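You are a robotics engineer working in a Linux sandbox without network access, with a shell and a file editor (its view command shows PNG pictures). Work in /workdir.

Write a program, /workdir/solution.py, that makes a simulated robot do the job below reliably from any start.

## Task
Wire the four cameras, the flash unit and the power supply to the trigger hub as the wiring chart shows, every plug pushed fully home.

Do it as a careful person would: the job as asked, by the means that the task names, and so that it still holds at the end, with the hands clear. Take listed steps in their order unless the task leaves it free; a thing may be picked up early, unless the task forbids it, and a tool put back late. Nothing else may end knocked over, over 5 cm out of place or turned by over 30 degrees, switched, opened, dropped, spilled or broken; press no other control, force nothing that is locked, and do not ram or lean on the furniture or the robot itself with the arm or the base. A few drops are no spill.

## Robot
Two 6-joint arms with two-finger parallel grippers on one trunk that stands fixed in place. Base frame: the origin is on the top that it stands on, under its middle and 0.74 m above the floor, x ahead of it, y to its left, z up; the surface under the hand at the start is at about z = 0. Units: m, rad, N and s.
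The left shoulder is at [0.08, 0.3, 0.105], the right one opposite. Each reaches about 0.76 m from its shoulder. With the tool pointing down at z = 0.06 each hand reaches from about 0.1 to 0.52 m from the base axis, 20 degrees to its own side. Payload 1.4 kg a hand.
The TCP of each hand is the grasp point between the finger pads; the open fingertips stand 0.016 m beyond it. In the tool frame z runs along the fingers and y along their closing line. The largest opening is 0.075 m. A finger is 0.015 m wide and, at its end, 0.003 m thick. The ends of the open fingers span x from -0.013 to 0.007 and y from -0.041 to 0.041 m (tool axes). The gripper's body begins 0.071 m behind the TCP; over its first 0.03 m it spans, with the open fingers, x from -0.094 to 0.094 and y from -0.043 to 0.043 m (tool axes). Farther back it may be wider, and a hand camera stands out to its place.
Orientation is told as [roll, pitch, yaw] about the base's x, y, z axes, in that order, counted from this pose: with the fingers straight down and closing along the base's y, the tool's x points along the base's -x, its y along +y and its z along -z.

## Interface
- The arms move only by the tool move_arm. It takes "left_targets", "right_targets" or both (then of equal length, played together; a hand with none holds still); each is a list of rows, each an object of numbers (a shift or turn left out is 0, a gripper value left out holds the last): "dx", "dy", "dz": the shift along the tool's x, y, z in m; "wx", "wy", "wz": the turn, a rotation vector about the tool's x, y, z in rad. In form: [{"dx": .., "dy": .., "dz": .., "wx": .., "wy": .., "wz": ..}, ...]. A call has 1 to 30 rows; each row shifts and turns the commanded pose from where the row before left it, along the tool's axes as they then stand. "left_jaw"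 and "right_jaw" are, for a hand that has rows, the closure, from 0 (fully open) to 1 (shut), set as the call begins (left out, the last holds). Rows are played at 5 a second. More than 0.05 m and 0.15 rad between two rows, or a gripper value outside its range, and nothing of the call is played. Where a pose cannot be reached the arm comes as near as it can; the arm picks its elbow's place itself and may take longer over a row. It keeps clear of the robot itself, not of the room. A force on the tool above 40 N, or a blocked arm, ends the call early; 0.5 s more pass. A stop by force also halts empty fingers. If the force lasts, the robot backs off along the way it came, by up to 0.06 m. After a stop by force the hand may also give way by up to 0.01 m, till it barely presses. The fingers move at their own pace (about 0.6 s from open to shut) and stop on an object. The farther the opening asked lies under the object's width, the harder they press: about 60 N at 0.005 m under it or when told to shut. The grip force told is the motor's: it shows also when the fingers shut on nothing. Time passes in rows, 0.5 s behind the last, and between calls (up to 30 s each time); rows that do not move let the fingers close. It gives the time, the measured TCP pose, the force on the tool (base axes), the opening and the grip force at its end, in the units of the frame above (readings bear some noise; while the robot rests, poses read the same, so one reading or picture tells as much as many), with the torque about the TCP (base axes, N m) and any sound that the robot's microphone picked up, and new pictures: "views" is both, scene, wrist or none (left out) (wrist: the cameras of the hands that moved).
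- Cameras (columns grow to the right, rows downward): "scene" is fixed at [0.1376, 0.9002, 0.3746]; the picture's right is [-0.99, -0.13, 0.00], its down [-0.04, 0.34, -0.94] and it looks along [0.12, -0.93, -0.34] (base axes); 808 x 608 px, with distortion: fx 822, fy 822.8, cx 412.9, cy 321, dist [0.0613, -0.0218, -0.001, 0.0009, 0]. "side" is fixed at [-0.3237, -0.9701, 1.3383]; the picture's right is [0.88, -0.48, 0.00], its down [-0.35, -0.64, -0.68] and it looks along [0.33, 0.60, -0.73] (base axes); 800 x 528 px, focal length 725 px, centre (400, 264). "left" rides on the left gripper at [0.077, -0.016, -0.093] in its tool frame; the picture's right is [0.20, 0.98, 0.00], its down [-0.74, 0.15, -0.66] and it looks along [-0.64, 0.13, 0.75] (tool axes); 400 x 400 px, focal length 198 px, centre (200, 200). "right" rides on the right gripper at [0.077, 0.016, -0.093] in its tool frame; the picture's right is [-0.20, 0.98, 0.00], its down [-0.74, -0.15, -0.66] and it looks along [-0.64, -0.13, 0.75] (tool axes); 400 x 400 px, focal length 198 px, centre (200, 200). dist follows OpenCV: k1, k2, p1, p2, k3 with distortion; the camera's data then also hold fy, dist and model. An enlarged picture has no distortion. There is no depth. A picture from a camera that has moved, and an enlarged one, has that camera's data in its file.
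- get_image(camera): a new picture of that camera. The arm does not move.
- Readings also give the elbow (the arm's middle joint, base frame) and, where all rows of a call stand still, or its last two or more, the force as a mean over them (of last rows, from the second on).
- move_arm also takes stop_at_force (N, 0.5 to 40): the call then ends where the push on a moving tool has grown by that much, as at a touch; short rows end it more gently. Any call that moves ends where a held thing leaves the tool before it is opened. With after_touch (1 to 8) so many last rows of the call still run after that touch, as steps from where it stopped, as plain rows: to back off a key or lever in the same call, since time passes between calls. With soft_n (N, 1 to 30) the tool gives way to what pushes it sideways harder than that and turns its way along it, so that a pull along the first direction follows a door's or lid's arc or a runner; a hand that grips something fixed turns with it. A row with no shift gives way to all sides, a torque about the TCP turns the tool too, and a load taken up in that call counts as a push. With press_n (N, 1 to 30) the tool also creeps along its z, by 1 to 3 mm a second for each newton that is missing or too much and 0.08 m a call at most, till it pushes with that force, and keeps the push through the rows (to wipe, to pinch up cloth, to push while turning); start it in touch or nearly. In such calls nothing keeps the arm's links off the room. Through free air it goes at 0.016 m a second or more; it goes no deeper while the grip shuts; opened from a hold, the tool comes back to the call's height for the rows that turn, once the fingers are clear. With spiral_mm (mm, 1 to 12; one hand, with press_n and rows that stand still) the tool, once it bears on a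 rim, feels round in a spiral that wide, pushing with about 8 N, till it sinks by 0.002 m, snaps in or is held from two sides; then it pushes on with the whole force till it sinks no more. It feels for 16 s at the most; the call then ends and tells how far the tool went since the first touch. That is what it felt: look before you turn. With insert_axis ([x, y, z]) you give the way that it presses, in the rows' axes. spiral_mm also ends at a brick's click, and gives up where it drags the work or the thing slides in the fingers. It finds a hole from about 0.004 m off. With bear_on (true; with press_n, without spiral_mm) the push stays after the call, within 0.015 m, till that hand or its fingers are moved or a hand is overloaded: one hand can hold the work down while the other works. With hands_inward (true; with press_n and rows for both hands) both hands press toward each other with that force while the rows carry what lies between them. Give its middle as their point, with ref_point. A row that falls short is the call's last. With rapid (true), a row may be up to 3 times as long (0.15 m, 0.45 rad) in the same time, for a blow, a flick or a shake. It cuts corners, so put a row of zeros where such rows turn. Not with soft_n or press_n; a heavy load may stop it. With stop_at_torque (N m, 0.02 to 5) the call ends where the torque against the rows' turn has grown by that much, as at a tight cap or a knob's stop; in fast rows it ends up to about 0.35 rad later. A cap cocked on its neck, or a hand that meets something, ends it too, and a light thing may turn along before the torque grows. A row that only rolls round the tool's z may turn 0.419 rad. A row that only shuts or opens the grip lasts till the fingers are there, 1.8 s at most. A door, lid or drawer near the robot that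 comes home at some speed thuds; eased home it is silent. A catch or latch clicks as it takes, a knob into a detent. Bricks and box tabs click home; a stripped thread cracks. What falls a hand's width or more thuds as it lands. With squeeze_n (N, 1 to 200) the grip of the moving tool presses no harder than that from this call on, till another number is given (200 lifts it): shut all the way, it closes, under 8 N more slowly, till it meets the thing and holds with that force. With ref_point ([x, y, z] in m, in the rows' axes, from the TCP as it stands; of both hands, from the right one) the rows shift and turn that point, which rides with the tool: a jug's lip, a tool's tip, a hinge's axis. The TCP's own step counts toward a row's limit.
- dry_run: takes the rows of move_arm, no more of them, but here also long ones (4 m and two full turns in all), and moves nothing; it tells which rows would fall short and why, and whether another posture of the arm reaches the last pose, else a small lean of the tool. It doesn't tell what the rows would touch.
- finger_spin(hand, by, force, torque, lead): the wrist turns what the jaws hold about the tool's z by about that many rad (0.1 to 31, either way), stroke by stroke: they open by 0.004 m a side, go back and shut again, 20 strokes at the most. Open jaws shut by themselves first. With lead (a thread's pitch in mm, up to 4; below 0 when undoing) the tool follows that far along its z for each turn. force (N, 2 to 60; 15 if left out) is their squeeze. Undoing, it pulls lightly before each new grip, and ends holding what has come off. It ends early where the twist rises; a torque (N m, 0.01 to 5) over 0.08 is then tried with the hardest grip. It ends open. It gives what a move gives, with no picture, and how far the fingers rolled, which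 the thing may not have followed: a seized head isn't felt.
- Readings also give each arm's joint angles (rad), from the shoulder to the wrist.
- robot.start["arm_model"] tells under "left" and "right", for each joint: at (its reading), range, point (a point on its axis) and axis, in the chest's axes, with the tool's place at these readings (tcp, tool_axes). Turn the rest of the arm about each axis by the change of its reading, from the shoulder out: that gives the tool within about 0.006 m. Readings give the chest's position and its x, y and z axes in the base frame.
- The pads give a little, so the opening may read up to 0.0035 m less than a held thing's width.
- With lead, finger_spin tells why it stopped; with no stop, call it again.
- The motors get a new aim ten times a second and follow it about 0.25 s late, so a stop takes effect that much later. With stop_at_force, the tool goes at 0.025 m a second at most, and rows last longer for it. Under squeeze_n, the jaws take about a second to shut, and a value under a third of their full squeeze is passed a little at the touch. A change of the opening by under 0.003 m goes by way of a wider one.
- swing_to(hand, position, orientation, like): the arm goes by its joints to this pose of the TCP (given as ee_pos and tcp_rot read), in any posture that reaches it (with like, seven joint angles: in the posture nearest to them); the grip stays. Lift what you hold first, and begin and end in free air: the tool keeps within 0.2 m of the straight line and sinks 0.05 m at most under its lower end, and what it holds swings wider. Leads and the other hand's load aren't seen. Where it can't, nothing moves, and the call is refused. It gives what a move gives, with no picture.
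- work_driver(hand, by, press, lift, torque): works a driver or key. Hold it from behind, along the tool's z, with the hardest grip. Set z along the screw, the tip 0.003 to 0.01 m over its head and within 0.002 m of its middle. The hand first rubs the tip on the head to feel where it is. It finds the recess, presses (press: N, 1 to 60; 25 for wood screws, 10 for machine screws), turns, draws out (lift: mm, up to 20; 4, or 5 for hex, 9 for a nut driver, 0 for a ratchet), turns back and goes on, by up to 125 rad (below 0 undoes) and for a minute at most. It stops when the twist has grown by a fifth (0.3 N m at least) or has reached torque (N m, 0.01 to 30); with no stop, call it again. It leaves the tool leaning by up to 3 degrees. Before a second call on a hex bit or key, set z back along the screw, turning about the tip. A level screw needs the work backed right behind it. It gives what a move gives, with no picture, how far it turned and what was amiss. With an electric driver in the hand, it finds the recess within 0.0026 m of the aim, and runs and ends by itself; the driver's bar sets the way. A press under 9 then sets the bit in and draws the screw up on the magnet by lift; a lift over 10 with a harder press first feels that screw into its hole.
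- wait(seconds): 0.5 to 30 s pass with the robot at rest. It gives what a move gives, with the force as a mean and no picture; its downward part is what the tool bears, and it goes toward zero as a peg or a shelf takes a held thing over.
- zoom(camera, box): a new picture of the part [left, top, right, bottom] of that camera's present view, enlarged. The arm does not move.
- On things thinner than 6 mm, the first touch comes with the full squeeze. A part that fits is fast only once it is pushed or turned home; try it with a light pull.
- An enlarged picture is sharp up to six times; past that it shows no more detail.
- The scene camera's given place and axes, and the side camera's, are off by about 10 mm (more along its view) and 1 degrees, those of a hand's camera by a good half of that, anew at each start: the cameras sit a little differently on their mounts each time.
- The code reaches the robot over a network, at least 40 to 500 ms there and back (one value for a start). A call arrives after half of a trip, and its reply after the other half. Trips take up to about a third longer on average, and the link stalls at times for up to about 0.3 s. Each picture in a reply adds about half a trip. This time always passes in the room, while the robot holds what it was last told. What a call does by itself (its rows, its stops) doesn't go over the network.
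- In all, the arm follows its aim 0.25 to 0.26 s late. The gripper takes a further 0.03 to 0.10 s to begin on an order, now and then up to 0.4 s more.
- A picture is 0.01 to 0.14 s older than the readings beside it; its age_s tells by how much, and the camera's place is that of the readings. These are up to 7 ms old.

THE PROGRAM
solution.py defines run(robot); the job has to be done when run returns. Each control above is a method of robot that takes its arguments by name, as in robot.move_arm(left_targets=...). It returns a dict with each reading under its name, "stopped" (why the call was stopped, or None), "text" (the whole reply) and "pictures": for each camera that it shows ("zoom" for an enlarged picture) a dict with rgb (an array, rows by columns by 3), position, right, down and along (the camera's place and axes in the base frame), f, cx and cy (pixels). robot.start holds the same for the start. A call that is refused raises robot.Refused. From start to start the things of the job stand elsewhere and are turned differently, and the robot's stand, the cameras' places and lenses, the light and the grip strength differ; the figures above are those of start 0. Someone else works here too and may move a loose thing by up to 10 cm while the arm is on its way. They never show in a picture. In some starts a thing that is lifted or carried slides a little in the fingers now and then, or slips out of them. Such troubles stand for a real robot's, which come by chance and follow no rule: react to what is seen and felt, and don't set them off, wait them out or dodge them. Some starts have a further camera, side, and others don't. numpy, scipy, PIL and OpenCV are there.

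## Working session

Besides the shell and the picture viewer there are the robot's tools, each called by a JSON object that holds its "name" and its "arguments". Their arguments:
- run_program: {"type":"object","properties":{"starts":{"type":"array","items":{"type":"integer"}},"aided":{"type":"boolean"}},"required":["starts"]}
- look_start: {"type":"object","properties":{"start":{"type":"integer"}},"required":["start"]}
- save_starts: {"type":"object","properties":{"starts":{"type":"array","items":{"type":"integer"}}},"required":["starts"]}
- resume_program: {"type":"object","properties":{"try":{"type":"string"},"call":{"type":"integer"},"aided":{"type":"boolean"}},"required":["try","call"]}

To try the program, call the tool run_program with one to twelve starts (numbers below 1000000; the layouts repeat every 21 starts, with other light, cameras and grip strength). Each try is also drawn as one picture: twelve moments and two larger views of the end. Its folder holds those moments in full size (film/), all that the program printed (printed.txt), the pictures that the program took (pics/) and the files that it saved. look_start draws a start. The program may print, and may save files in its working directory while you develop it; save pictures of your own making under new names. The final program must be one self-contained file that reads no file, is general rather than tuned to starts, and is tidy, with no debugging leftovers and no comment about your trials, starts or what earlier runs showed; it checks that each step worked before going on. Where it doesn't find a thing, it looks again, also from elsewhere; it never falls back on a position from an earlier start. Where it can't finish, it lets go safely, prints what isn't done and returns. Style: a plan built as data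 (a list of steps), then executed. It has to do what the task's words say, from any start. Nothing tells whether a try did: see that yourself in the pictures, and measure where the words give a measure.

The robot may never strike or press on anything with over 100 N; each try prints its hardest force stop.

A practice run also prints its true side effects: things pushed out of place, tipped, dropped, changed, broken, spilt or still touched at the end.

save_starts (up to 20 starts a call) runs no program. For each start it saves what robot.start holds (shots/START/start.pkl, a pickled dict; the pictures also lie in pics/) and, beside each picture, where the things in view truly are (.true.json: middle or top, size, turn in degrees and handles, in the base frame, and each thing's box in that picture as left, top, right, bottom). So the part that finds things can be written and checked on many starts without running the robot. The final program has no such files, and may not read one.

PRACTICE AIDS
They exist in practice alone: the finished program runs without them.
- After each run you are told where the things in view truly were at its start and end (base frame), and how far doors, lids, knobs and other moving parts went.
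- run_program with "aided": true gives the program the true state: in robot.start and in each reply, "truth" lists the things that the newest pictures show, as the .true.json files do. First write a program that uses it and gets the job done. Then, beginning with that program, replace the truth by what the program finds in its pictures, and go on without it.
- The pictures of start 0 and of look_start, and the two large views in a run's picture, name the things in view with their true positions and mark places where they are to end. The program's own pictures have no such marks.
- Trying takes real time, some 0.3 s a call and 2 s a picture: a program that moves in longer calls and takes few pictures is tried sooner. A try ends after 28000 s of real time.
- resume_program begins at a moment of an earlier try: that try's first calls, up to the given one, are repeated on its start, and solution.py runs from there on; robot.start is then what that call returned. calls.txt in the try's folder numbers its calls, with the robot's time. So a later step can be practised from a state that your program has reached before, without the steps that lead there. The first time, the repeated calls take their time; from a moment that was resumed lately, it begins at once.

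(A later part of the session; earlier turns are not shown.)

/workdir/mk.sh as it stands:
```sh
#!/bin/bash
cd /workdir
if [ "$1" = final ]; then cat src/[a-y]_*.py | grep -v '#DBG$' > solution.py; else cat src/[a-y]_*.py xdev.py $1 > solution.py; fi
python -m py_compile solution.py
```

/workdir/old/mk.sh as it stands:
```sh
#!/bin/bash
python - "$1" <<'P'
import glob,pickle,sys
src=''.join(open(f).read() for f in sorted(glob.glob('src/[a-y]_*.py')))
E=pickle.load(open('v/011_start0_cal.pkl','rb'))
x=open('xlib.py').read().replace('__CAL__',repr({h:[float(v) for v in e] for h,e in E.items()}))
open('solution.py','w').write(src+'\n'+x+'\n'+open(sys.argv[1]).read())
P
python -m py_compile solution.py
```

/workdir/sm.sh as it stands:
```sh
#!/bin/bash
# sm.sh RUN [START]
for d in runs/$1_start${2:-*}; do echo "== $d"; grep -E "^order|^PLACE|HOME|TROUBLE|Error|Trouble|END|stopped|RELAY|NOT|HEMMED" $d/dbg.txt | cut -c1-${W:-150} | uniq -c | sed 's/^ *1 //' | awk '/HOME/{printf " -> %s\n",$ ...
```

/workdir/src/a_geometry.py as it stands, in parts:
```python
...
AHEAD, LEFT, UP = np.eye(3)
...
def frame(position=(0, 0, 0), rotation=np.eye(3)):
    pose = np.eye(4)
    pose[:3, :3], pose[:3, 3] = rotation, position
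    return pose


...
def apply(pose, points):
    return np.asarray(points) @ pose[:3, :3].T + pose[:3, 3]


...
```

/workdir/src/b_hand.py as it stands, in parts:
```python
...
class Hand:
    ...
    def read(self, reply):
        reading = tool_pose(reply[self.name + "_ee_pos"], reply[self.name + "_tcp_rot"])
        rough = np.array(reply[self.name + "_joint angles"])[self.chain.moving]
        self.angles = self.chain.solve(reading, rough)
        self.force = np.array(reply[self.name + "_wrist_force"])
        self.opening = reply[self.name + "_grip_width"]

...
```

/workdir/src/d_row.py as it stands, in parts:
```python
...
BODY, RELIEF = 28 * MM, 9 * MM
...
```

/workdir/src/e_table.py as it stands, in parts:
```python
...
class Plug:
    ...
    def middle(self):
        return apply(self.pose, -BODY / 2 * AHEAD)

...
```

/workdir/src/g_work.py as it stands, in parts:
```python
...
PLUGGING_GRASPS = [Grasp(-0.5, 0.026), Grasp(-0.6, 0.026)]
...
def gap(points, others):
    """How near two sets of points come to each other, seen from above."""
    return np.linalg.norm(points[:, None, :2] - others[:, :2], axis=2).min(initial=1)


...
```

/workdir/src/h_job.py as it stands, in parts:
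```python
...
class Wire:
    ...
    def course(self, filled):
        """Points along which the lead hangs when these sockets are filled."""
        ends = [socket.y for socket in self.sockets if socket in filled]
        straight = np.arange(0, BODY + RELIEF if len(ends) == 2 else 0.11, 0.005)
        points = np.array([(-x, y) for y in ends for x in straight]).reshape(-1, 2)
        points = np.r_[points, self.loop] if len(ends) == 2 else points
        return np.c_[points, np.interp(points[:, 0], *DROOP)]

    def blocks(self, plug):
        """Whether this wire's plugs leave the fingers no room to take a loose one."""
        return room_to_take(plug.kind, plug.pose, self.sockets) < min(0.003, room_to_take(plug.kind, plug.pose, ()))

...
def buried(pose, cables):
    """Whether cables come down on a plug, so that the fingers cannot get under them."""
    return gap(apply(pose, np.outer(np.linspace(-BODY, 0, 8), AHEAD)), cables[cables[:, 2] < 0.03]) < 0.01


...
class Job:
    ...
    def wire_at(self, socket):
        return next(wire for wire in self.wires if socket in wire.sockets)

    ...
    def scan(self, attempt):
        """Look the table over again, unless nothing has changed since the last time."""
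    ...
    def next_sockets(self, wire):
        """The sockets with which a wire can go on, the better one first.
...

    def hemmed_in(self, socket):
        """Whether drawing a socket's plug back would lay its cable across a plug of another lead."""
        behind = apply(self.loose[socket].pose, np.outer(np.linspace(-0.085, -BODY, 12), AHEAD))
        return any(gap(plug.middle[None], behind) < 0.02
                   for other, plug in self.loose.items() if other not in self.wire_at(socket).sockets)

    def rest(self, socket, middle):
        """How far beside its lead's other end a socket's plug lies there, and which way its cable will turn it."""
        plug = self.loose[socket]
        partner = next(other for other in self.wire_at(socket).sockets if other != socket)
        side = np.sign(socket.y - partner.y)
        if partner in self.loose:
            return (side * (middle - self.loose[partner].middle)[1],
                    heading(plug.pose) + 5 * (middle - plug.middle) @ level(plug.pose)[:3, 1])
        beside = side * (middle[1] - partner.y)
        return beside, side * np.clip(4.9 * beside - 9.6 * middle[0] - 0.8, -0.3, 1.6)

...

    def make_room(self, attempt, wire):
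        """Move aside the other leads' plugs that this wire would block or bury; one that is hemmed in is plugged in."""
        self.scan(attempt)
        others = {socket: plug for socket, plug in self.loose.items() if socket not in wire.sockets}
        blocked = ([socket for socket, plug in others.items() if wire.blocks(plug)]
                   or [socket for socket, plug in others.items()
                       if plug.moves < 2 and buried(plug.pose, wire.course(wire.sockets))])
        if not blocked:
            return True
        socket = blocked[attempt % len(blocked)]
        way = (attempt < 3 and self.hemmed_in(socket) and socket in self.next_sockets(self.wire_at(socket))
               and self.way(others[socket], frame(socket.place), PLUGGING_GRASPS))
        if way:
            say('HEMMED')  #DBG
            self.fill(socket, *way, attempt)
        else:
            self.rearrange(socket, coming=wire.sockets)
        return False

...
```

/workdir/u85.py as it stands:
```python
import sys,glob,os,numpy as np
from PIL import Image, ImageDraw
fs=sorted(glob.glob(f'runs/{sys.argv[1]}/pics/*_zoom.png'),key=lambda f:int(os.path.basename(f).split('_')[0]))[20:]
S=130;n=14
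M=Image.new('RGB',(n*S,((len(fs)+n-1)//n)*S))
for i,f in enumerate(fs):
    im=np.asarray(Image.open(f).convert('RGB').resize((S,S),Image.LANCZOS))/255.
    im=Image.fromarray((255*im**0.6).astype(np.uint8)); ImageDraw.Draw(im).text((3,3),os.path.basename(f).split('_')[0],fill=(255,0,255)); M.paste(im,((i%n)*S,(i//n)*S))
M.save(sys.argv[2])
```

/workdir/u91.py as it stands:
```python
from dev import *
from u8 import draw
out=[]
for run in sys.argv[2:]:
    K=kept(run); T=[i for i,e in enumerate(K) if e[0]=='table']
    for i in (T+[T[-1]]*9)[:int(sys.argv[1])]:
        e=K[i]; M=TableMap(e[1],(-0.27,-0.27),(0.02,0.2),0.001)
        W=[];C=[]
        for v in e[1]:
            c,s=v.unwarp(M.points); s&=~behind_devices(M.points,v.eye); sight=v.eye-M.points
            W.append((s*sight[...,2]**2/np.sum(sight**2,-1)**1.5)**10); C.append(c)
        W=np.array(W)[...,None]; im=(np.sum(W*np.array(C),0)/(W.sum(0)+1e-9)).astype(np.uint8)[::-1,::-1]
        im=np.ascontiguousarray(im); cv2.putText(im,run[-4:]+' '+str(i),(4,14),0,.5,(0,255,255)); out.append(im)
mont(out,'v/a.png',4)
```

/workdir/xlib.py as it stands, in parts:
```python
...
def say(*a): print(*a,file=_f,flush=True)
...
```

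{"name": "run_program", "arguments": {"starts": [5172,5214,5256,5277,5298,5319,5340,5361]}}

```text
start 5172: the program ran to its end; ended at 1310 s after 729 calls; force stops 0; side effects: none; picture: runs/051_start5172/film.png
truly, at the start (base frame, m): power lead middle [0.234, 0.338, 0.003]; power plug middle [0.328, 0.394, 0.006], turned -76.0 degrees; power plug middle [0.344, 0.33, 0.006], turned -82.0 degrees; sync lead middle [0.273, -0.335, 0.003]; sync plug middle [0.364, -0.27, 0.006], turned -73.0 degrees; sync plug middle [0.385, -0.335, 0.006], turned -73.0 degrees; data lead middle [0.225, 0.239, 0.003]; data plug middle [0.321, 0.28, 0.006], turned -86.0 degrees; data plug middle [0.336, 0.219, 0.006], turned -89.0 degrees; data lead middle [0.24, 0.067, 0.004]; data plug middle [0.328, 0.133, 0.006], turned -71.0 degrees; data plug middle [0.349, 0.069, 0.006], turned -72.0 degrees; data lead middle [0.216, 0.002, 0.004]; data plug middle [0.326, 0.001, 0.006], turned -107.0 degrees; data plug middle [0.303, -0.063, 0.006], turned -109.0 degrees; data lead middle [0.327, -0.089, 0.003]
truly, at the end (base frame, m): power lead middle [0.329, 0.24, 0.029]; power plug middle [0.421, 0.34, 0.049], turned -90.0 degrees; power plug middle [0.421, 0.14, 0.05], turned -90.0 degrees; sync lead middle [0.33, -0.159, 0.025]; sync plug middle [0.423, -0.06, 0.05], turned -90.0 degrees; sync plug middle [0.423, -0.26, 0.049], turned -91.0 degrees; data lead middle [0.326, 0.184, 0.027]; data plug middle [0.421, 0.268, 0.05], turned -90.0 degrees; data plug middle [0.421, 0.1, 0.05], turned -90.0 degrees; data lead middle [0.339, 0.095, 0.032]; data plug middle [0.421, 0.205, 0.05], turned -90.0 degrees; data plug middle [0.421, 0.06,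 0.05], turned -90.0 degrees; data lead middle [0.337, -0.066, 0.026]; data plug middle [0.421, -0.02, 0.05], turned -91.0 degrees; data plug middle [0.421, -0.125, 0.05], turned -90.0 degrees; data lead middle [0.341, -0.091, 0.028]
All six leads are plugged in.

start 5214: the program ran to its end; ended at 1680 s after 916 calls; force stops 0; side effects: none; picture: runs/051_start5214/film.png
truly, at the start (base frame, m): power lead middle [0.234, 0.338, 0.003]; power plug middle [0.328, 0.394, 0.006], turned -76.0 degrees; power plug middle [0.344, 0.33, 0.006], turned -82.0 degrees; sync lead middle [0.273, -0.335, 0.003]; sync plug middle [0.364, -0.27, 0.006], turned -73.0 degrees; sync plug middle [0.385, -0.335, 0.006], turned -73.0 degrees; data lead middle [0.225, 0.239, 0.003]; data plug middle [0.321, 0.28, 0.006], turned -86.0 degrees; data plug middle [0.336, 0.219, 0.006], turned -89.0 degrees; data lead middle [0.24, 0.067, 0.004]; data plug middle [0.328, 0.133, 0.006], turned -71.0 degrees; data plug middle [0.349, 0.069, 0.006], turned -72.0 degrees; data lead middle [0.216, 0.002, 0.004]; data plug middle [0.326, 0.001, 0.006], turned -107.0 degrees; data plug middle [0.303, -0.063, 0.006], turned -109.0 degrees; data lead middle [0.327, -0.089, 0.003]
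truly, at the end (base frame, m): power lead middle [0.329, 0.24, 0.028]; power plug middle [0.421, 0.34, 0.049], turned -90.0 degrees; power plug middle [0.421, 0.14, 0.05], turned -90.0 degrees; sync lead middle [0.329, -0.159, 0.027]; sync plug middle [0.423, -0.06, 0.05], turned -90.0 degrees; sync plug middle [0.423, -0.26, 0.049], turned -91.0 degrees; data lead middle [0.326, 0.184, 0.026]; data plug middle [0.421, 0.268, 0.05], turned -90.0 degrees; data plug middle [0.421, 0.1, 0.05], turned -90.0 degrees; data lead middle [0.329, 0.113, 0.026]; data plug middle [0.421, 0.205, 0.05], turned -90.0 degrees; data plug middle [0.421, 0.06, 0.05], turned -90.0 degrees; data lead middle [0.341, -0.03, 0.027]; data plug middle [0.421, -0.02, 0.05], turned -90.0 degrees; data plug middle [0.421, -0.125, 0.05], turned -90.0 degrees; data lead middle [0.339, -0.1, 0.026]
plug in the other end of the lead of the yellow camera: the fingers did not get hold of the plug alone
plug in the other end of the lead of the yellow camera: the plug lies otherwise than it seemed
plug in the other end of the lead of the yellow camera: the fingers did not get hold of the plug alone
plug in the other end of the lead of the yellow camera: the plug lies otherwise than it seemed
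All six leads are plugged in.

start 5256: the program ran to its end; ended at 1472 s after 835 calls; force stops 0; side effects: none; picture: runs/051_start5256/film.png
truly, at the start (base frame, m): power lead middle [0.234, 0.338, 0.003]; power plug middle [0.328, 0.394, 0.006], turned -76.0 degrees; power plug middle [0.344, 0.33, 0.006], turned -82.0 degrees; sync lead middle [0.273, -0.335, 0.003]; sync plug middle [0.364, -0.27, 0.006], turned -73.0 degrees; sync plug middle [0.385, -0.335, 0.006], turned -73.0 degrees; data lead middle [0.225, 0.239, 0.003]; data plug middle [0.321, 0.28, 0.006], turned -86.0 degrees; data plug middle [0.336, 0.219, 0.006], turned -89.0 degrees; data lead middle [0.24, 0.067, 0.004]; data plug middle [0.328, 0.133, 0.006], turned -71.0 degrees; data plug middle [0.349, 0.069, 0.006], turned -72.0 degrees; data lead middle [0.216, 0.002, 0.004]; data plug middle [0.326, 0.001, 0.006], turned -107.0 degrees; data plug middle [0.303, -0.063, 0.006], turned -109.0 degrees; data lead middle [0.327, -0.089, 0.003]
truly, at the end (base frame, m): power lead middle [0.329, 0.24, 0.029]; power plug middle [0.421, 0.34, 0.05], turned -90.0 degrees; power plug middle [0.421, 0.14, 0.05], turned -90.0 degrees; sync lead middle [0.33, -0.16, 0.027]; sync plug middle [0.423, -0.06, 0.05], turned -90.0 degrees; sync plug middle [0.423, -0.26, 0.05], turned -90.0 degrees; data lead middle [0.326, 0.184, 0.027]; data plug middle [0.421, 0.268, 0.05], turned -90.0 degrees; data plug middle [0.421, 0.1, 0.05], turned -90.0 degrees; data lead middle [0.33, 0.11, 0.027]; data plug middle [0.421, 0.205, 0.05], turned -90.0 degrees; data plug middle [0.421, 0.06, 0.05], turned -90.0 degrees; data lead middle [0.338, -0.032, 0.027]; data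 plug middle [0.421, -0.02, 0.05], turned -91.0 degrees; data plug middle [0.421, -0.125, 0.05], turned -90.0 degrees; data lead middle [0.34, -0.101, 0.028]
All six leads are plugged in.

start 5277: the program ran to its end; ended at 1540 s after 775 calls; force stops 0; side effects: none; picture: runs/051_start5277/film.png
truly, at the start (base frame, m): power lead middle [0.234, 0.338, 0.003]; power plug middle [0.328, 0.394, 0.006], turned -76.0 degrees; power plug middle [0.344, 0.33, 0.006], turned -82.0 degrees; sync lead middle [0.273, -0.335, 0.003]; sync plug middle [0.364, -0.27, 0.006], turned -73.0 degrees; sync plug middle [0.385, -0.335, 0.006], turned -73.0 degrees; data lead middle [0.225, 0.239, 0.003]; data plug middle [0.321, 0.28, 0.006], turned -86.0 degrees; data plug middle [0.336, 0.219, 0.006], turned -89.0 degrees; data lead middle [0.24, 0.067, 0.004]; data plug middle [0.328, 0.133, 0.006], turned -71.0 degrees; data plug middle [0.349, 0.069, 0.006], turned -72.0 degrees; data lead middle [0.216, 0.002, 0.004]; data plug middle [0.326, 0.001, 0.006], turned -107.0 degrees; data plug middle [0.303, -0.063, 0.006], turned -109.0 degrees; data lead middle [0.327, -0.089, 0.003]
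truly, at the end (base frame, m): power lead middle [0.329, 0.24, 0.028]; power plug middle [0.421, 0.34, 0.049], turned -90.0 degrees; power plug middle [0.421, 0.14, 0.05], turned -90.0 degrees; sync lead middle [0.33, -0.16, 0.026]; sync plug middle [0.423, -0.06, 0.05], turned -90.0 degrees; sync plug middle [0.423, -0.26, 0.049], turned -90.0 degrees; data lead middle [0.326, 0.184, 0.025]; data plug middle [0.421, 0.268, 0.05], turned -90.0 degrees; data plug middle [0.421, 0.1, 0.05], turned -90.0 degrees; data lead middle [0.329, 0.113, 0.025]; data plug middle [0.421, 0.205, 0.05], turned -90.0 degrees; data plug middle [0.421, 0.06, 0.05], turned -90.0 degrees; data lead middle [0.341, -0.03, 0.027]; data plug middle [0.421, -0.02, 0.05], turned -90.0 degrees; data plug middle [0.421, -0.125, 0.05], turned -90.0 degrees; data lead middle [0.341, -0.101, 0.027]
All six leads are plugged in.

start 5298: the program ran to its end; ended at 1525 s after 880 calls; force stops 0; side effects: none; picture: runs/051_start5298/film.png
truly, at the start (base frame, m): power lead middle [0.234, 0.338, 0.003]; power plug middle [0.328, 0.394, 0.006], turned -76.0 degrees; power plug middle [0.344, 0.33, 0.006], turned -82.0 degrees; sync lead middle [0.273, -0.335, 0.003]; sync plug middle [0.364, -0.27, 0.006], turned -73.0 degrees; sync plug middle [0.385, -0.335, 0.006], turned -73.0 degrees; data lead middle [0.225, 0.239, 0.003]; data plug middle [0.321, 0.28, 0.006], turned -86.0 degrees; data plug middle [0.336, 0.219, 0.006], turned -89.0 degrees; data lead middle [0.24, 0.067, 0.004]; data plug middle [0.328, 0.133, 0.006], turned -71.0 degrees; data plug middle [0.349, 0.069, 0.006], turned -72.0 degrees; data lead middle [0.216, 0.002, 0.004]; data plug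 middle [0.326, 0.001, 0.006], turned -107.0 degrees; data plug middle [0.303, -0.063, 0.006], turned -109.0 degrees; data lead middle [0.327, -0.089, 0.003]
truly, at the end (base frame, m): power lead middle [0.329, 0.24, 0.029]; power plug middle [0.421, 0.34, 0.05], turned -90.0 degrees; power plug middle [0.421, 0.14, 0.05], turned -90.0 degrees; sync lead middle [0.329, -0.16, 0.026]; sync plug middle [0.423, -0.06, 0.05], turned -90.0 degrees; sync plug middle [0.423, -0.26, 0.049], turned -91.0 degrees; data lead middle [0.326, 0.184, 0.027]; data plug middle [0.421, 0.268, 0.05], turned -90.0 degrees; data plug middle [0.421, 0.1, 0.05], turned -90.0 degrees; data lead middle [0.329, 0.112, 0.027]; data plug middle [0.421, 0.205, 0.05], turned -90.0 degrees; data plug middle [0.421, 0.06, 0.05], turned -90.0 degrees; data lead middle [0.34, -0.03, 0.027]; data plug middle [0.421, -0.02, 0.05], turned -91.0 degrees; data plug middle [0.421, -0.125, 0.05], turned -90.0 degrees; data lead middle [0.34, -0.1, 0.026]
plug in the other end of the lead of the yellow camera: the fingers did not get hold of the plug alone
plug in the other end of the lead of the yellow camera: the plug lies otherwise than it seemed
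plug in the other end of the lead of the yellow camera: the plug lies otherwise than it seemed
All six leads are plugged in.

start 5319: the program ran to its end; ended at 1544 s after 915 calls; force stops 0; side effects: none; picture: runs/051_start5319/film.png
truly, at the start (base frame, m): power lead middle [0.234, 0.338, 0.003]; power plug middle [0.328, 0.394, 0.006], turned -76.0 degrees; power plug middle [0.344, 0.33, 0.006], turned -82.0 degrees; sync lead middle [0.273, -0.335, 0.003]; sync plug middle [0.364, -0.27, 0.006], turned -73.0 degrees; sync plug middle [0.385, -0.335, 0.006], turned -73.0 degrees; data lead middle [0.225, 0.239, 0.003]; data plug middle [0.321, 0.28, 0.006], turned -86.0 degrees; data plug middle [0.336, 0.219, 0.006], turned -89.0 degrees; data lead middle [0.24, 0.067, 0.004]; data plug middle [0.328, 0.133, 0.006], turned -71.0 degrees; data plug middle [0.349, 0.069, 0.006], turned -72.0 degrees; data lead middle [0.216, 0.002, 0.004]; data plug middle [0.326, 0.001, 0.006], turned -107.0 degrees; data plug middle [0.303, -0.063, 0.006], turned -109.0 degrees; data lead middle [0.327, -0.089, 0.003]
truly, at the end (base frame, m): power lead middle [0.329, 0.24, 0.029]; power plug middle [0.421, 0.34, 0.049], turned -90.0 degrees; power plug middle [0.421, 0.14, 0.05], turned -90.0 degrees; sync lead middle [0.33, -0.159, 0.025]; sync plug middle [0.423, -0.06, 0.05], turned -90.0 degrees; sync plug middle [0.423, -0.26, 0.049], turned -91.0 degrees; data lead middle [0.325, 0.184, 0.027]; data plug middle [0.421, 0.268, 0.05], turned -90.0 degrees; data plug middle [0.421, 0.1, 0.05], turned -90.0 degrees; data lead middle [0.331, 0.107, 0.029]; data plug middle [0.421, 0.205, 0.05], turned -90.0 degrees; data plug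 middle [0.421, 0.06, 0.05], turned -90.0 degrees; data lead middle [0.335, -0.035, 0.026]; data plug middle [0.421, -0.02, 0.05], turned -91.0 degrees; data plug middle [0.421, -0.124, 0.05], turned -92.0 degrees; data lead middle [0.359, -0.095, 0.037]
plug in the other end of the lead of the yellow camera: the fingers did not get hold of the plug alone
All six leads are plugged in.

start 5340: the program ran to its end; ended at 1553 s after 873 calls; force stops 0; side effects: none; picture: runs/051_start5340/film.png
truly, at the start (base frame, m): power lead middle [0.234, 0.338, 0.003]; power plug middle [0.328, 0.394, 0.006], turned -76.0 degrees; power plug middle [0.344, 0.33, 0.006], turned -82.0 degrees; sync lead middle [0.273, -0.335, 0.003]; sync plug middle [0.364, -0.27, 0.006], turned -73.0 degrees; sync plug middle [0.385, -0.335, 0.006], turned -73.0 degrees; data lead middle [0.225, 0.239, 0.003]; data plug middle [0.321, 0.28, 0.006], turned -86.0 degrees; data plug middle [0.336, 0.219, 0.006], turned -89.0 degrees; data lead middle [0.24, 0.067, 0.004]; data plug middle [0.328, 0.133, 0.006], turned -71.0 degrees; data plug middle [0.349, 0.069, 0.006], turned -72.0 degrees; data lead middle [0.216, 0.002, 0.004]; data plug middle [0.326, 0.001, 0.006], turned -107.0 degrees; data plug middle [0.303, -0.063, 0.006], turned -109.0 degrees; data lead middle [0.327, -0.089, 0.003]
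truly, at the end (base frame, m): power lead middle [0.329, 0.24, 0.03]; power plug middle [0.421, 0.34, 0.05], turned -90.0 degrees; power plug middle [0.421, 0.14, 0.05], turned -90.0 degrees; sync lead middle [0.329, -0.159, 0.028]; sync plug middle [0.423, -0.06, 0.05], turned -90.0 degrees; sync plug middle [0.423, -0.26, 0.05], turned -91.0 degrees; data lead middle [0.326, 0.184, 0.027]; data plug middle [0.421, 0.268, 0.05], turned -90.0 degrees; data plug middle [0.421, 0.1, 0.05], turned -90.0 degrees; data lead middle [0.329, 0.112, 0.027]; data plug middle [0.421, 0.205, 0.05], turned -90.0 degrees; data plug middle [0.421, 0.06, 0.05], turned -90.0 degrees; data lead middle [0.34, -0.03, 0.027]; data plug middle [0.421, -0.02, 0.05], turned -91.0 degrees; data plug middle [0.421, -0.125, 0.05], turned -91.0 degrees; data lead middle [0.339, -0.1, 0.027]
plug in the other end of the lead of the yellow camera: the fingers did not get hold of the plug alone
plug in the other end of the lead of the yellow camera: the plug lies otherwise than it seemed
All six leads are plugged in.

start 5361: the program ran to its end; ended at 1531 s after 772 calls; force stops 0; side effects: none; picture: runs/051_start5361/film.png
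truly, at the start (base frame, m): power lead middle [0.234, 0.338, 0.003]; power plug middle [0.328, 0.394, 0.006], turned -76.0 degrees; power plug middle [0.344, 0.33, 0.006], turned -82.0 degrees; sync lead middle [0.273, -0.335, 0.003]; sync plug middle [0.364, -0.27, 0.006], turned -73.0 degrees; sync plug middle [0.385, -0.335, 0.006], turned -73.0 degrees; data lead middle [0.225, 0.239, 0.003]; data plug middle [0.321, 0.28, 0.006], turned -86.0 degrees; data plug middle [0.336, 0.219, 0.006], turned -89.0 degrees; data lead middle [0.24, 0.067, 0.004]; data plug middle [0.328, 0.133, 0.006], turned -71.0 degrees; data plug middle [0.349, 0.069, 0.006], turned -72.0 degrees; data lead middle [0.216, 0.002, 0.004]; data plug middle [0.326, 0.001, 0.006], turned -107.0 degrees; data plug middle [0.303, -0.063, 0.006], turned -109.0 degrees; data lead middle [0.327, -0.089, 0.003]
truly, at the end (base frame, m): power lead middle [0.329, 0.24, 0.029]; power plug middle [0.421, 0.34, 0.05], turned -90.0 degrees; power plug middle [0.421, 0.14, 0.05], turned -90.0 degrees; sync lead middle [0.33, -0.159, 0.026]; sync plug middle [0.423, -0.06, 0.05], turned -90.0 degrees; sync plug middle [0.423, -0.26, 0.049], turned -90.0 degrees; data lead middle [0.326, 0.184, 0.026]; data plug middle [0.421, 0.268, 0.05], turned -90.0 degrees; data plug middle [0.421, 0.1, 0.05], turned -90.0 degrees; data lead middle [0.329, 0.114, 0.025]; data plug middle [0.421, 0.205, 0.05], turned -90.0 degrees; data plug middle [0.421, 0.06, 0.05], turned -90.0 degrees; data lead middle [0.342, -0.029, 0.028]; data plug middle [0.421, -0.02, 0.05], turned -90.0 degrees; data plug middle [0.421, -0.125, 0.05], turned -90.0 degrees; data lead middle [0.341, -0.101, 0.028]
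All six leads are plugged in.
```

```bash
cd /workdir && ./sm.sh 051 | cut -c1-150 | grep -v -E "sync|power \[|CAM 1|camera 1"; python u91.py 12 051_start5214; cp v/a.png v/b.png;  python u85.py 051_start5214 v/c.png
```

```text
== runs/051_start5172
order 10.13 [('yellow', -41), ('green', 92), ('blue', -43), ('flash', -311), ('red', 239), ('power', 352)]
HEMMED
PLACE data [-30.  -42.5   5.5] 0 -> CAM 3 left -0.5 1000 -> 1
RELAY data [ -33.8 -106.3    5.5] -20 -> [ -57.5 -118.8    5.5] -14 right -0.5 0.026 0.0 camera 4 from the left
PLACE data [-107.5  -41.3    5.5] -15 -> CAM 4 right -0.5 21 -> 1
PLACE data [-85.   27.5   5.5] 15 -> CAM 2 left -0.5 47 -> 1
PLACE data [-133.8  -98.8    5.5] -10 -> camera 3 from the left right -0.5 48 -> 4
PLACE data [-101.3   95.     5.5] 40 -> camera 2 from the left left -0.5 75 -> 1
PLACE data [ -53.8 -132.5    5.5] -40 -> camera 4 from the left right -0.5 32 -> 1
END 798 cpu 41
== runs/051_start5214
order 10.17 [('green', 91), ('blue', -45), ('yellow', -43), ('flash', -311), ('red', 237), ('power', 351)]
PLACE data [-83.8  25.    5.5] 15 -> CAM 2 left -0.5 1000 -> 1
HEMMED
PLACE data [-31.3 -45.    5.5] -5 -> CAM 3 left -0.5 65 -> 1
RELAY data [ -32.5 -107.5    5.5] -20 -> [ -57.5 -120.     5.5] -14 right -0.5 0.026 0.0 camera 4 from the left
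PLACE data [-102.5  -43.8    5.5] -20 -> CAM 4 right -0.5 24 -> 1
PLACE data [-92.5 102.5   5.5] 40 -> camera 2 from the left left -0.5 83 -> 1
RELAY data [-132.5 -100.     5.5] -20 -> [-107.5 -137.5    5.5] -35 right -0.5 0.026 0.0 camera 3 from the left
PLACE data [ -38.8 -128.8    5.5] -40 -> camera 4 from the left right -0.5 69 -> 1
RELAY data [-147.5 -190.     5.5] -90 -> [-132.5 -215.     5.5] -46 left -0.5 0.026 0.0 camera 3 from the left
TROUBLE the fingers did not get hold of the plug alone
RELAY data [-148.8 -190.     5.5] -90 -> [-132.5 -227.5    5.5] -46 right 0 0.02 0.0 camera 3 from the left
TROUBLE the plug lies otherwise than it seemed
RELAY data [-146.3 -190.9    9.8] -95 -> [-132.5 -228.4    5.5] -46 right 0 0.008 3.1 camera 3 from the left
TROUBLE the fingers did not get hold of the plug alone
RELAY data [-153.8 -191.3    5.5] -100 -> [-120.  -216.3    5.5] -46 left -0.5 0.05 0 camera 3 from the left
PLACE data [-115.  -177.5    5.5] -70 -> camera 3 from the left right -0.5 15
TROUBLE the plug lies otherwise than it seemed
RELAY data [-113.1 -178.8    5.7] -74 -> [ -70.  -166.3    5.5] -23 left -0.5 0.05 0 camera 3 from the left
PLACE data [ -92.5 -172.5    5.5] -65 -> camera 3 from the left right -0.6 35 -> 1
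END 961 cpu 61
== runs/051_start5256
order 9.95 [('green', 92), ('blue', -43), ('yellow', -40), ('flash', -310), ('red', 239), ('power', 352)]
PLACE data [-82.5  28.7   5.5] 20 -> CAM 2 left -0.5 1000 -> 1
HEMMED
PLACE data [-32.5 -42.5   5.5] 0 -> CAM 3 left -0.5 63 -> 1
RELAY data [ -35.  -106.3    5.5] -20 -> [ -57.5 -118.8    5.5] -14 right -0.5 0.026 0.0 camera 4 from the left
PLACE data [-101.3  -43.8    5.5] -20 -> CAM 4 right -0.5 24 -> 1
PLACE data [-93.8 101.2   5.5] 35 -> camera 2 from the left left -0.5 81 -> 1
RELAY data [-132.5 -103.8    5.5] -20 -> [-107.5 -141.3    5.5] -36 right -0.5 0.026 0.0 camera 3 from the left
PLACE data [ -51.3 -131.3    5.5] -45 -> camera 4 from the left right -0.5 71 -> 1
RELAY data [-151.3 -195.     5.5] -95 -> [-132.5 -220.     5.5] -46 left -0.5 0.026 0.0 camera 3 from the left
RELAY data [-140.  -203.8    5.5] -85 -> [-132.5 -241.3    5.5] -46 left -0.5 0.026 0.0 camera 3 from the left
PLACE data [-132.5 -213.8    5.5] -75 -> camera 3 from the left right -0.5 23 -> 1
END 890 cpu 48
== runs/051_start5277
order 9.89 [('green', 94), ('blue', -44), ('yellow', -40), ('flash', -311), ('red', 240), ('power', 352)]
PLACE data [-81.3  28.7   5.5] 15 -> CAM 2 left -0.5 1000 -> 1
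HEMMED
PLACE data [-30.  -42.5   5.5] 0 -> CAM 3 left -0.5 63 -> 1
RELAY data [ -33.8 -106.3    5.5] -20 -> [ -57.5 -118.8    5.5] -14 right -0.5 0.026 0.0 camera 4 from the left
PLACE data [-98.8 -43.8   5.5] -20 -> CAM 4 right -0.5 24 -> 1
PLACE data [-91.3 103.7   5.5] 35 -> camera 2 from the left left -0.5 84 -> 1
RELAY data [-131.3 -101.3    5.5] -15 -> [-120.  -126.3    5.5] -39 right -0.5 0.026 0.0 camera 3 from the left
PLACE data [ -41.3 -135.     5.5] -45 -> camera 4 from the left right -0.5 75 -> 2
RELAY data [-136.3 -158.8    5.5] -75 -> [ -70.  -146.3    5.5] -17 left -0.5 0.026 0.0 camera 3 from the left
PLACE data [ -72.5 -147.5    5.5] -45 -> camera 3 from the left right -0.5 67 -> 1
END 872 cpu 42
== runs/051_start5298
order 10.06 [('green', 92), ('blue', -45), ('yellow', -40), ('flash', -313), ('red', 239), ('power', 352)]
PLACE data [-83.8  26.2   5.5] 15 -> CAM 2 left -0.5 1000 -> 1
HEMMED
PLACE data [-30.  -43.8   5.5] 0 -> CAM 3 left -0.5 64 -> 1
RELAY data [ -33.8 -107.5    5.5] -20 -> [ -57.5 -120.     5.5] -14 right -0.5 0.026 0.0 camera 4 from the left
PLACE data [-102.5  -43.8    5.5] -20 -> CAM 4 right -0.5 24 -> 1
PLACE data [-91.3 102.5   5.5] 35 -> camera 2 from the left left -0.5 83 -> 1
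RELAY data [-131.3 -103.8    5.5] -20 -> [-107.5 -141.3    5.5] -36 right -0.5 0.026 0.0 camera 3 from the left
PLACE data [ -57.5 -130.     5.5] -50 -> camera 4 from the left right -0.5 70 -> 1
RELAY data [-152.5 -193.8    5.5] -100 -> [-132.5 -218.8    5.5] -46 left -0.5 0.026 0.0 camera 3 from the left
RELAY data [-137.5 -207.5    5.5] -85 -> [-132.5 -245.     5.5] -46 left -0.5 0.026 0.0 camera 3 from the left
TROUBLE the fingers did not get hold of the plug alone
RELAY data [-141.3 -205.     5.5] -85 -> [-120.  -242.5    5.5] -46 right -0.25 0.022 0.0 camera 3 from the left
TROUBLE the plug lies otherwise than it seemed
RELAY data [-136.9 -207.5    9.7] -89 -> [-120.  -245.     5.5] -46 left -0.5 0.05 0 camera 3 from the left
PLACE data [-133.8 -213.8    5.5] -70 -> camera 3 from the left right -0.6 24
TROUBLE the plug lies otherwise than it seemed
PLACE data [-132.4 -215.7   10.5] -74 -> camera 3 from the left right -0.5 24 -> 1
END 918 cpu 54
== runs/051_start5319
order 10.01 [('green', 91), ('blue', -44), ('yellow', -40), ('flash', -311), ('red', 239), ('power', 352)]
PLACE data [-83.8  27.5   5.5] 20 -> CAM 2 left -0.5 1000 -> 1
HEMMED
PLACE data [-31.3 -43.8   5.5] 0 -> CAM 3 left -0.5 64 -> 1
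RELAY data [ -35.  -107.5    5.5] -20 -> [ -57.5 -120.     5.5] -14 right -0.5 0.026 0.0 camera 4 from the left
PLACE data [-103.8  -43.8    5.5] -20 -> CAM 4 right -0.5 24 -> 1
PLACE data [-92.5 101.2   5.5] 35 -> camera 2 from the left left -0.5 81 -> 1
RELAY data [-131.3 -102.5    5.5] -20 -> [-107.5 -140.     5.5] -36 right -0.5 0.026 0.0 camera 3 from the left
PLACE data [ -57.5 -131.3    5.5] -50 -> camera 4 from the left right -0.5 71 -> 1
RELAY data [-151.3 -195.     5.5] -100 -> [-132.5 -220.     5.5] -46 left -0.5 0.026 0.0 camera 3 from the left
RELAY data [-136.3 -210.     5.5] -85 -> [-132.5 -247.5    5.5] -46 left -0.5 0.026 0.0 camera 3 from the left
TROUBLE the fingers did not get hold of the plug alone
RELAY data [-142.5 -210.     5.5] -90 -> [-120.  -247.5    5.5] -46 right 0 0.02 0.0 camera 3 from the left
RELAY data [-127.5 -217.5    5.5] -75 -> [-120.  -255.     5.5] -46 left -0.5 0.05 0 camera 3 from the left
PLACE data [-126.3 -216.3    5.5] -70 -> camera 3 from the left right -0.6 21 -> 1
END 932 cpu 53
== runs/051_start5340
order 10.24 [('green', 91), ('blue', -44), ('yellow', -43), ('flash', -311), ('red', 237), ('power', 352)]
PLACE data [-82.5  26.2   5.5] 15 -> CAM 2 left -0.5 1000 -> 1
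HEMMED
PLACE data [-30.  -43.8   5.5] -5 -> CAM 3 left -0.5 64 -> 1
RELAY data [ -35.  -106.3    5.5] -20 -> [ -57.5 -118.8    5.5] -14 right -0.5 0.026 0.0 camera 4 from the left
PLACE data [-102.5  -43.8    5.5] -20 -> CAM 4 right -0.5 24 -> 1
PLACE data [-92.5 102.5   5.5] 35 -> camera 2 from the left left -0.5 83 -> 1
RELAY data [-131.3 -102.5    5.5] -20 -> [-107.5 -140.     5.5] -36 right -0.5 0.026 0.0 camera 3 from the left
PLACE data [ -52.5 -127.5    5.5] -45 -> camera 4 from the left right -0.5 68 -> 1
RELAY data [-153.8 -192.5    5.5] -100 -> [-132.5 -217.5    5.5] -46 left -0.5 0.026 0.0 camera 3 from the left
RELAY data [-140.  -203.8    5.5] -85 -> [-132.5 -241.3    5.5] -46 left -0.5 0.026 0.0 camera 3 from the left
TROUBLE the fingers did not get hold of the plug alone
RELAY data [-141.3 -203.8    5.5] -85 -> [-120.  -228.8    5.5] -46 right -0.25 0.022 0.0 camera 3 from the left
TROUBLE the plug lies otherwise than it seemed
RELAY data [-138.8 -205.3   10.3] -89 -> [-120.  -230.3    5.5] -46 left -0.5 0.05 0 camera 3 from the left
PLACE data [-135.  -205.     5.5] -70 -> camera 3 from the left right -0.5 18 -> 1
END 930 cpu 52
== runs/051_start5361
order 10.14 [('green', 94), ('blue', -44), ('yellow', -41), ('flash', -311), ('red', 239), ('power', 354)]
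PLACE data [-83.8  27.5   5.5] 15 -> CAM 2 left -0.5 1000 -> 1
HEMMED
PLACE data [-28.8 -43.8   5.5] 0 -> CAM 3 left -0.5 64 -> 1
RELAY data [ -33.8 -107.5    5.5] -20 -> [ -57.5 -120.     5.5] -14 right -0.5 0.026 0.0 camera 4 from the left
PLACE data [-102.5  -43.8    5.5] -20 -> CAM 4 right -0.5 24 -> 1
PLACE data [-92.5 102.5   5.5] 35 -> camera 2 from the left left -0.5 83 -> 1
RELAY data [-131.3 -102.5    5.5] -15 -> [-120.  -127.5    5.5] -39 right -0.5 0.026 0.0 camera 3 from the left
PLACE data [ -46.3 -133.8    5.5] -45 -> camera 4 from the left right -0.5 74 -> 1
RELAY data [-136.3 -161.3    5.5] -70 -> [ -70.  -148.8    5.5] -18 left -0.5 0.026 0.0 camera 3 from the left
PLACE data [ -73.8 -152.5    5.5] -45 -> camera 3 from the left right -0.5 62 -> 1
END 853 cpu 42
```

View /workdir/v/b.png

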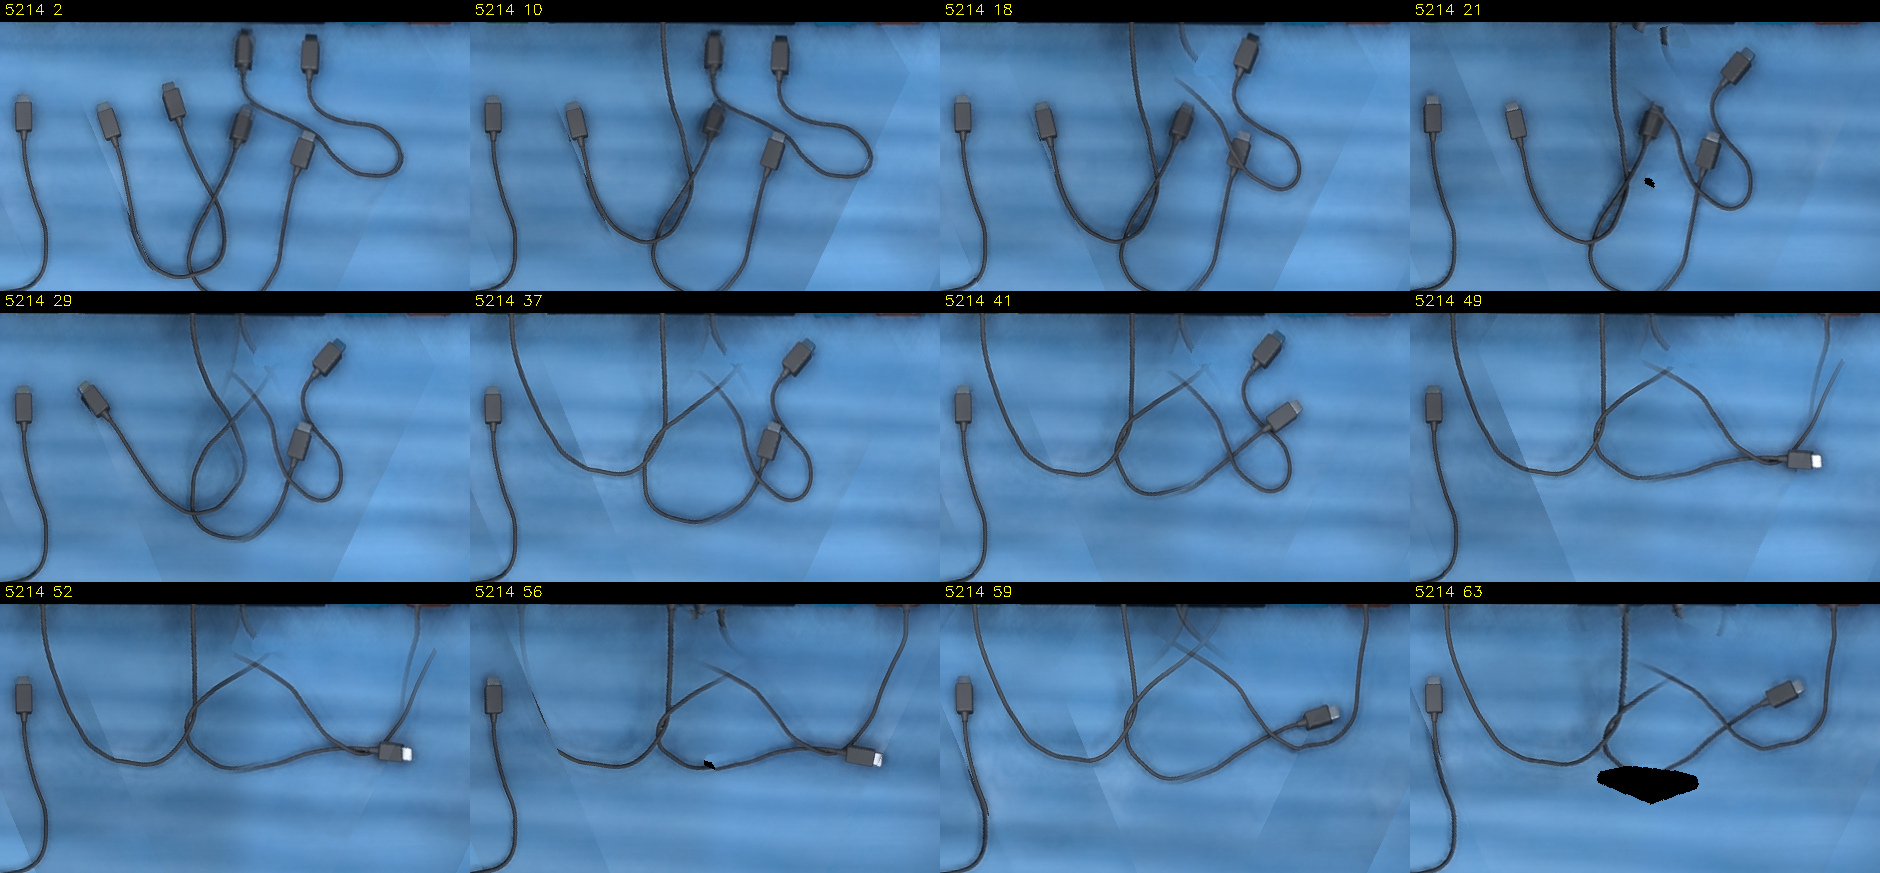

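View /workdir/v/c.png

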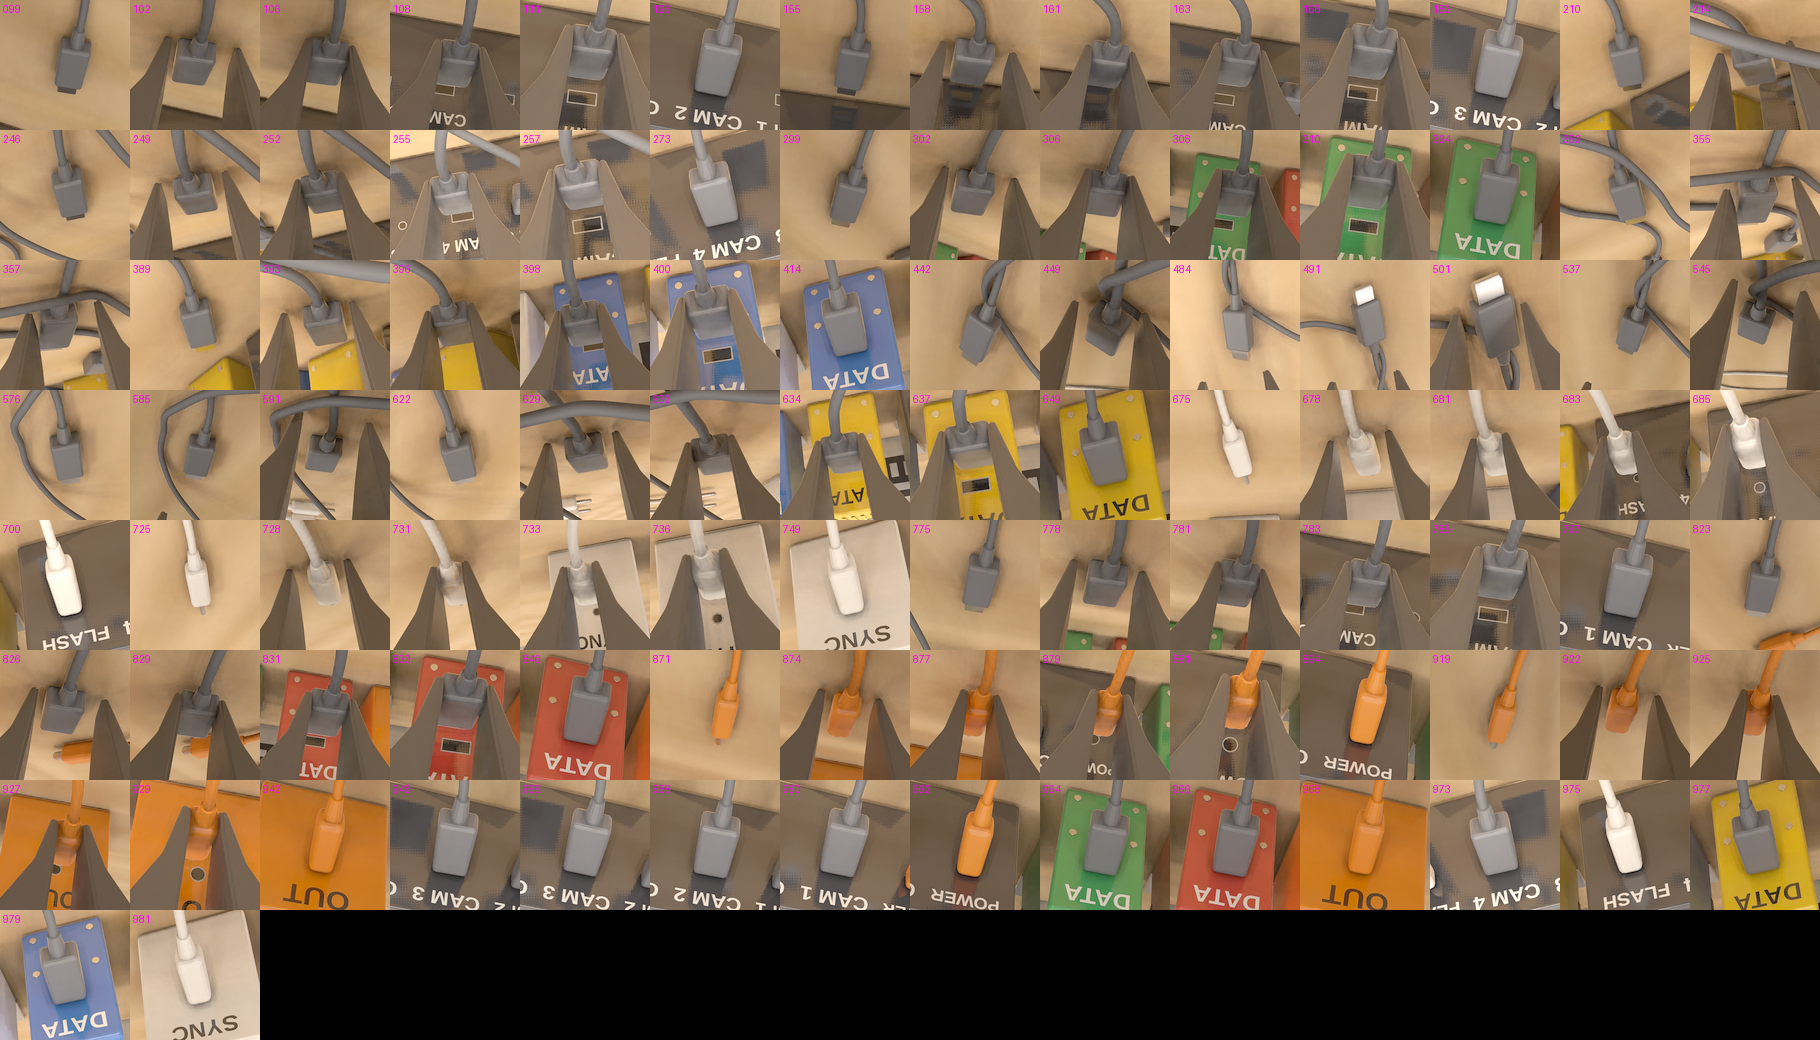

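```bash
cd /workdir && cp -r src old/src_051 && python - <<'EOF'
def sub(f,a,b):
    s=open(f).read(); assert s.count(a)==1,(f,a,s.count(a)); open(f,'w').write(s.replace(a,b))
f='src/h_job.py'
s=open(f).read()
a=s.index('    def hemmed_in(self, socket):'); b=s.index('    def rest(self, socket, middle):')
s=s[:a]+'''    def in_the_way(self, wire):
        """The sockets of those plugs of other leads that a wire would block, or else of those that it would bury."""
        others = {socket: plug for socket, plug in self.loose.items() if socket not in wire.sockets}
        return ([socket for socket, plug in others.items() if wire.blocks(plug)]
                or [socket for socket, plug in others.items()
                    if plug.moves < 2 and buried(plug.pose, wire.course(wire.sockets))])

    def goes_in_early(self, socket):
        """Whether a socket's plug, which is in the way, is better plugged in than moved aside.

        It is if drawing it back would lay its cable across another plug, or if it completes a wire that hinders none.
        """
        wire = self.wire_at(socket)
        behind = apply(self.loose[socket].pose, np.outer(np.linspace(-0.085, -BODY, 12), AHEAD))
        hemmed_in = any(gap(plug.middle[None], behind) < 0.02
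                        for other, plug in self.loose.items() if other not in wire.sockets)
        completes = any(end in self.filled for end in wire.sockets) and not self.in_the_way(wire)
        return (hemmed_in or completes) and socket in self.next_sockets(wire)

'''+s[b:]
a=s.index('    def make_room(self, attempt, wire):'); b=s.index("        if way:\n            say('HEMMED')")
s=s[:a]+'''    def make_room(self, attempt, wire):
        """Get the other leads' plugs out of a wire's way."""
        self.scan(attempt)
        sockets = self.in_the_way(wire)
        if not sockets:
            return True
        socket = sockets[attempt % len(sockets)]
        way = (attempt < 3 and self.goes_in_early(socket)
               and self.way(self.loose[socket], frame(socket.place), PLUGGING_GRASPS))
'''+s[b:]
open(f,'w').write(s)
EOF
./mk.sh; python -c "print([(s,s%21) for s in (5382,5403,5424,5445,5466,5380,5401,5422,5443,5464,5387,5408)])"
```

```text
[(5382, 6), (5403, 6), (5424, 6), (5445, 6), (5466, 6), (5380, 4), (5401, 4), (5422, 4), (5443, 4), (5464, 4), (5387, 11), (5408, 11)]
```

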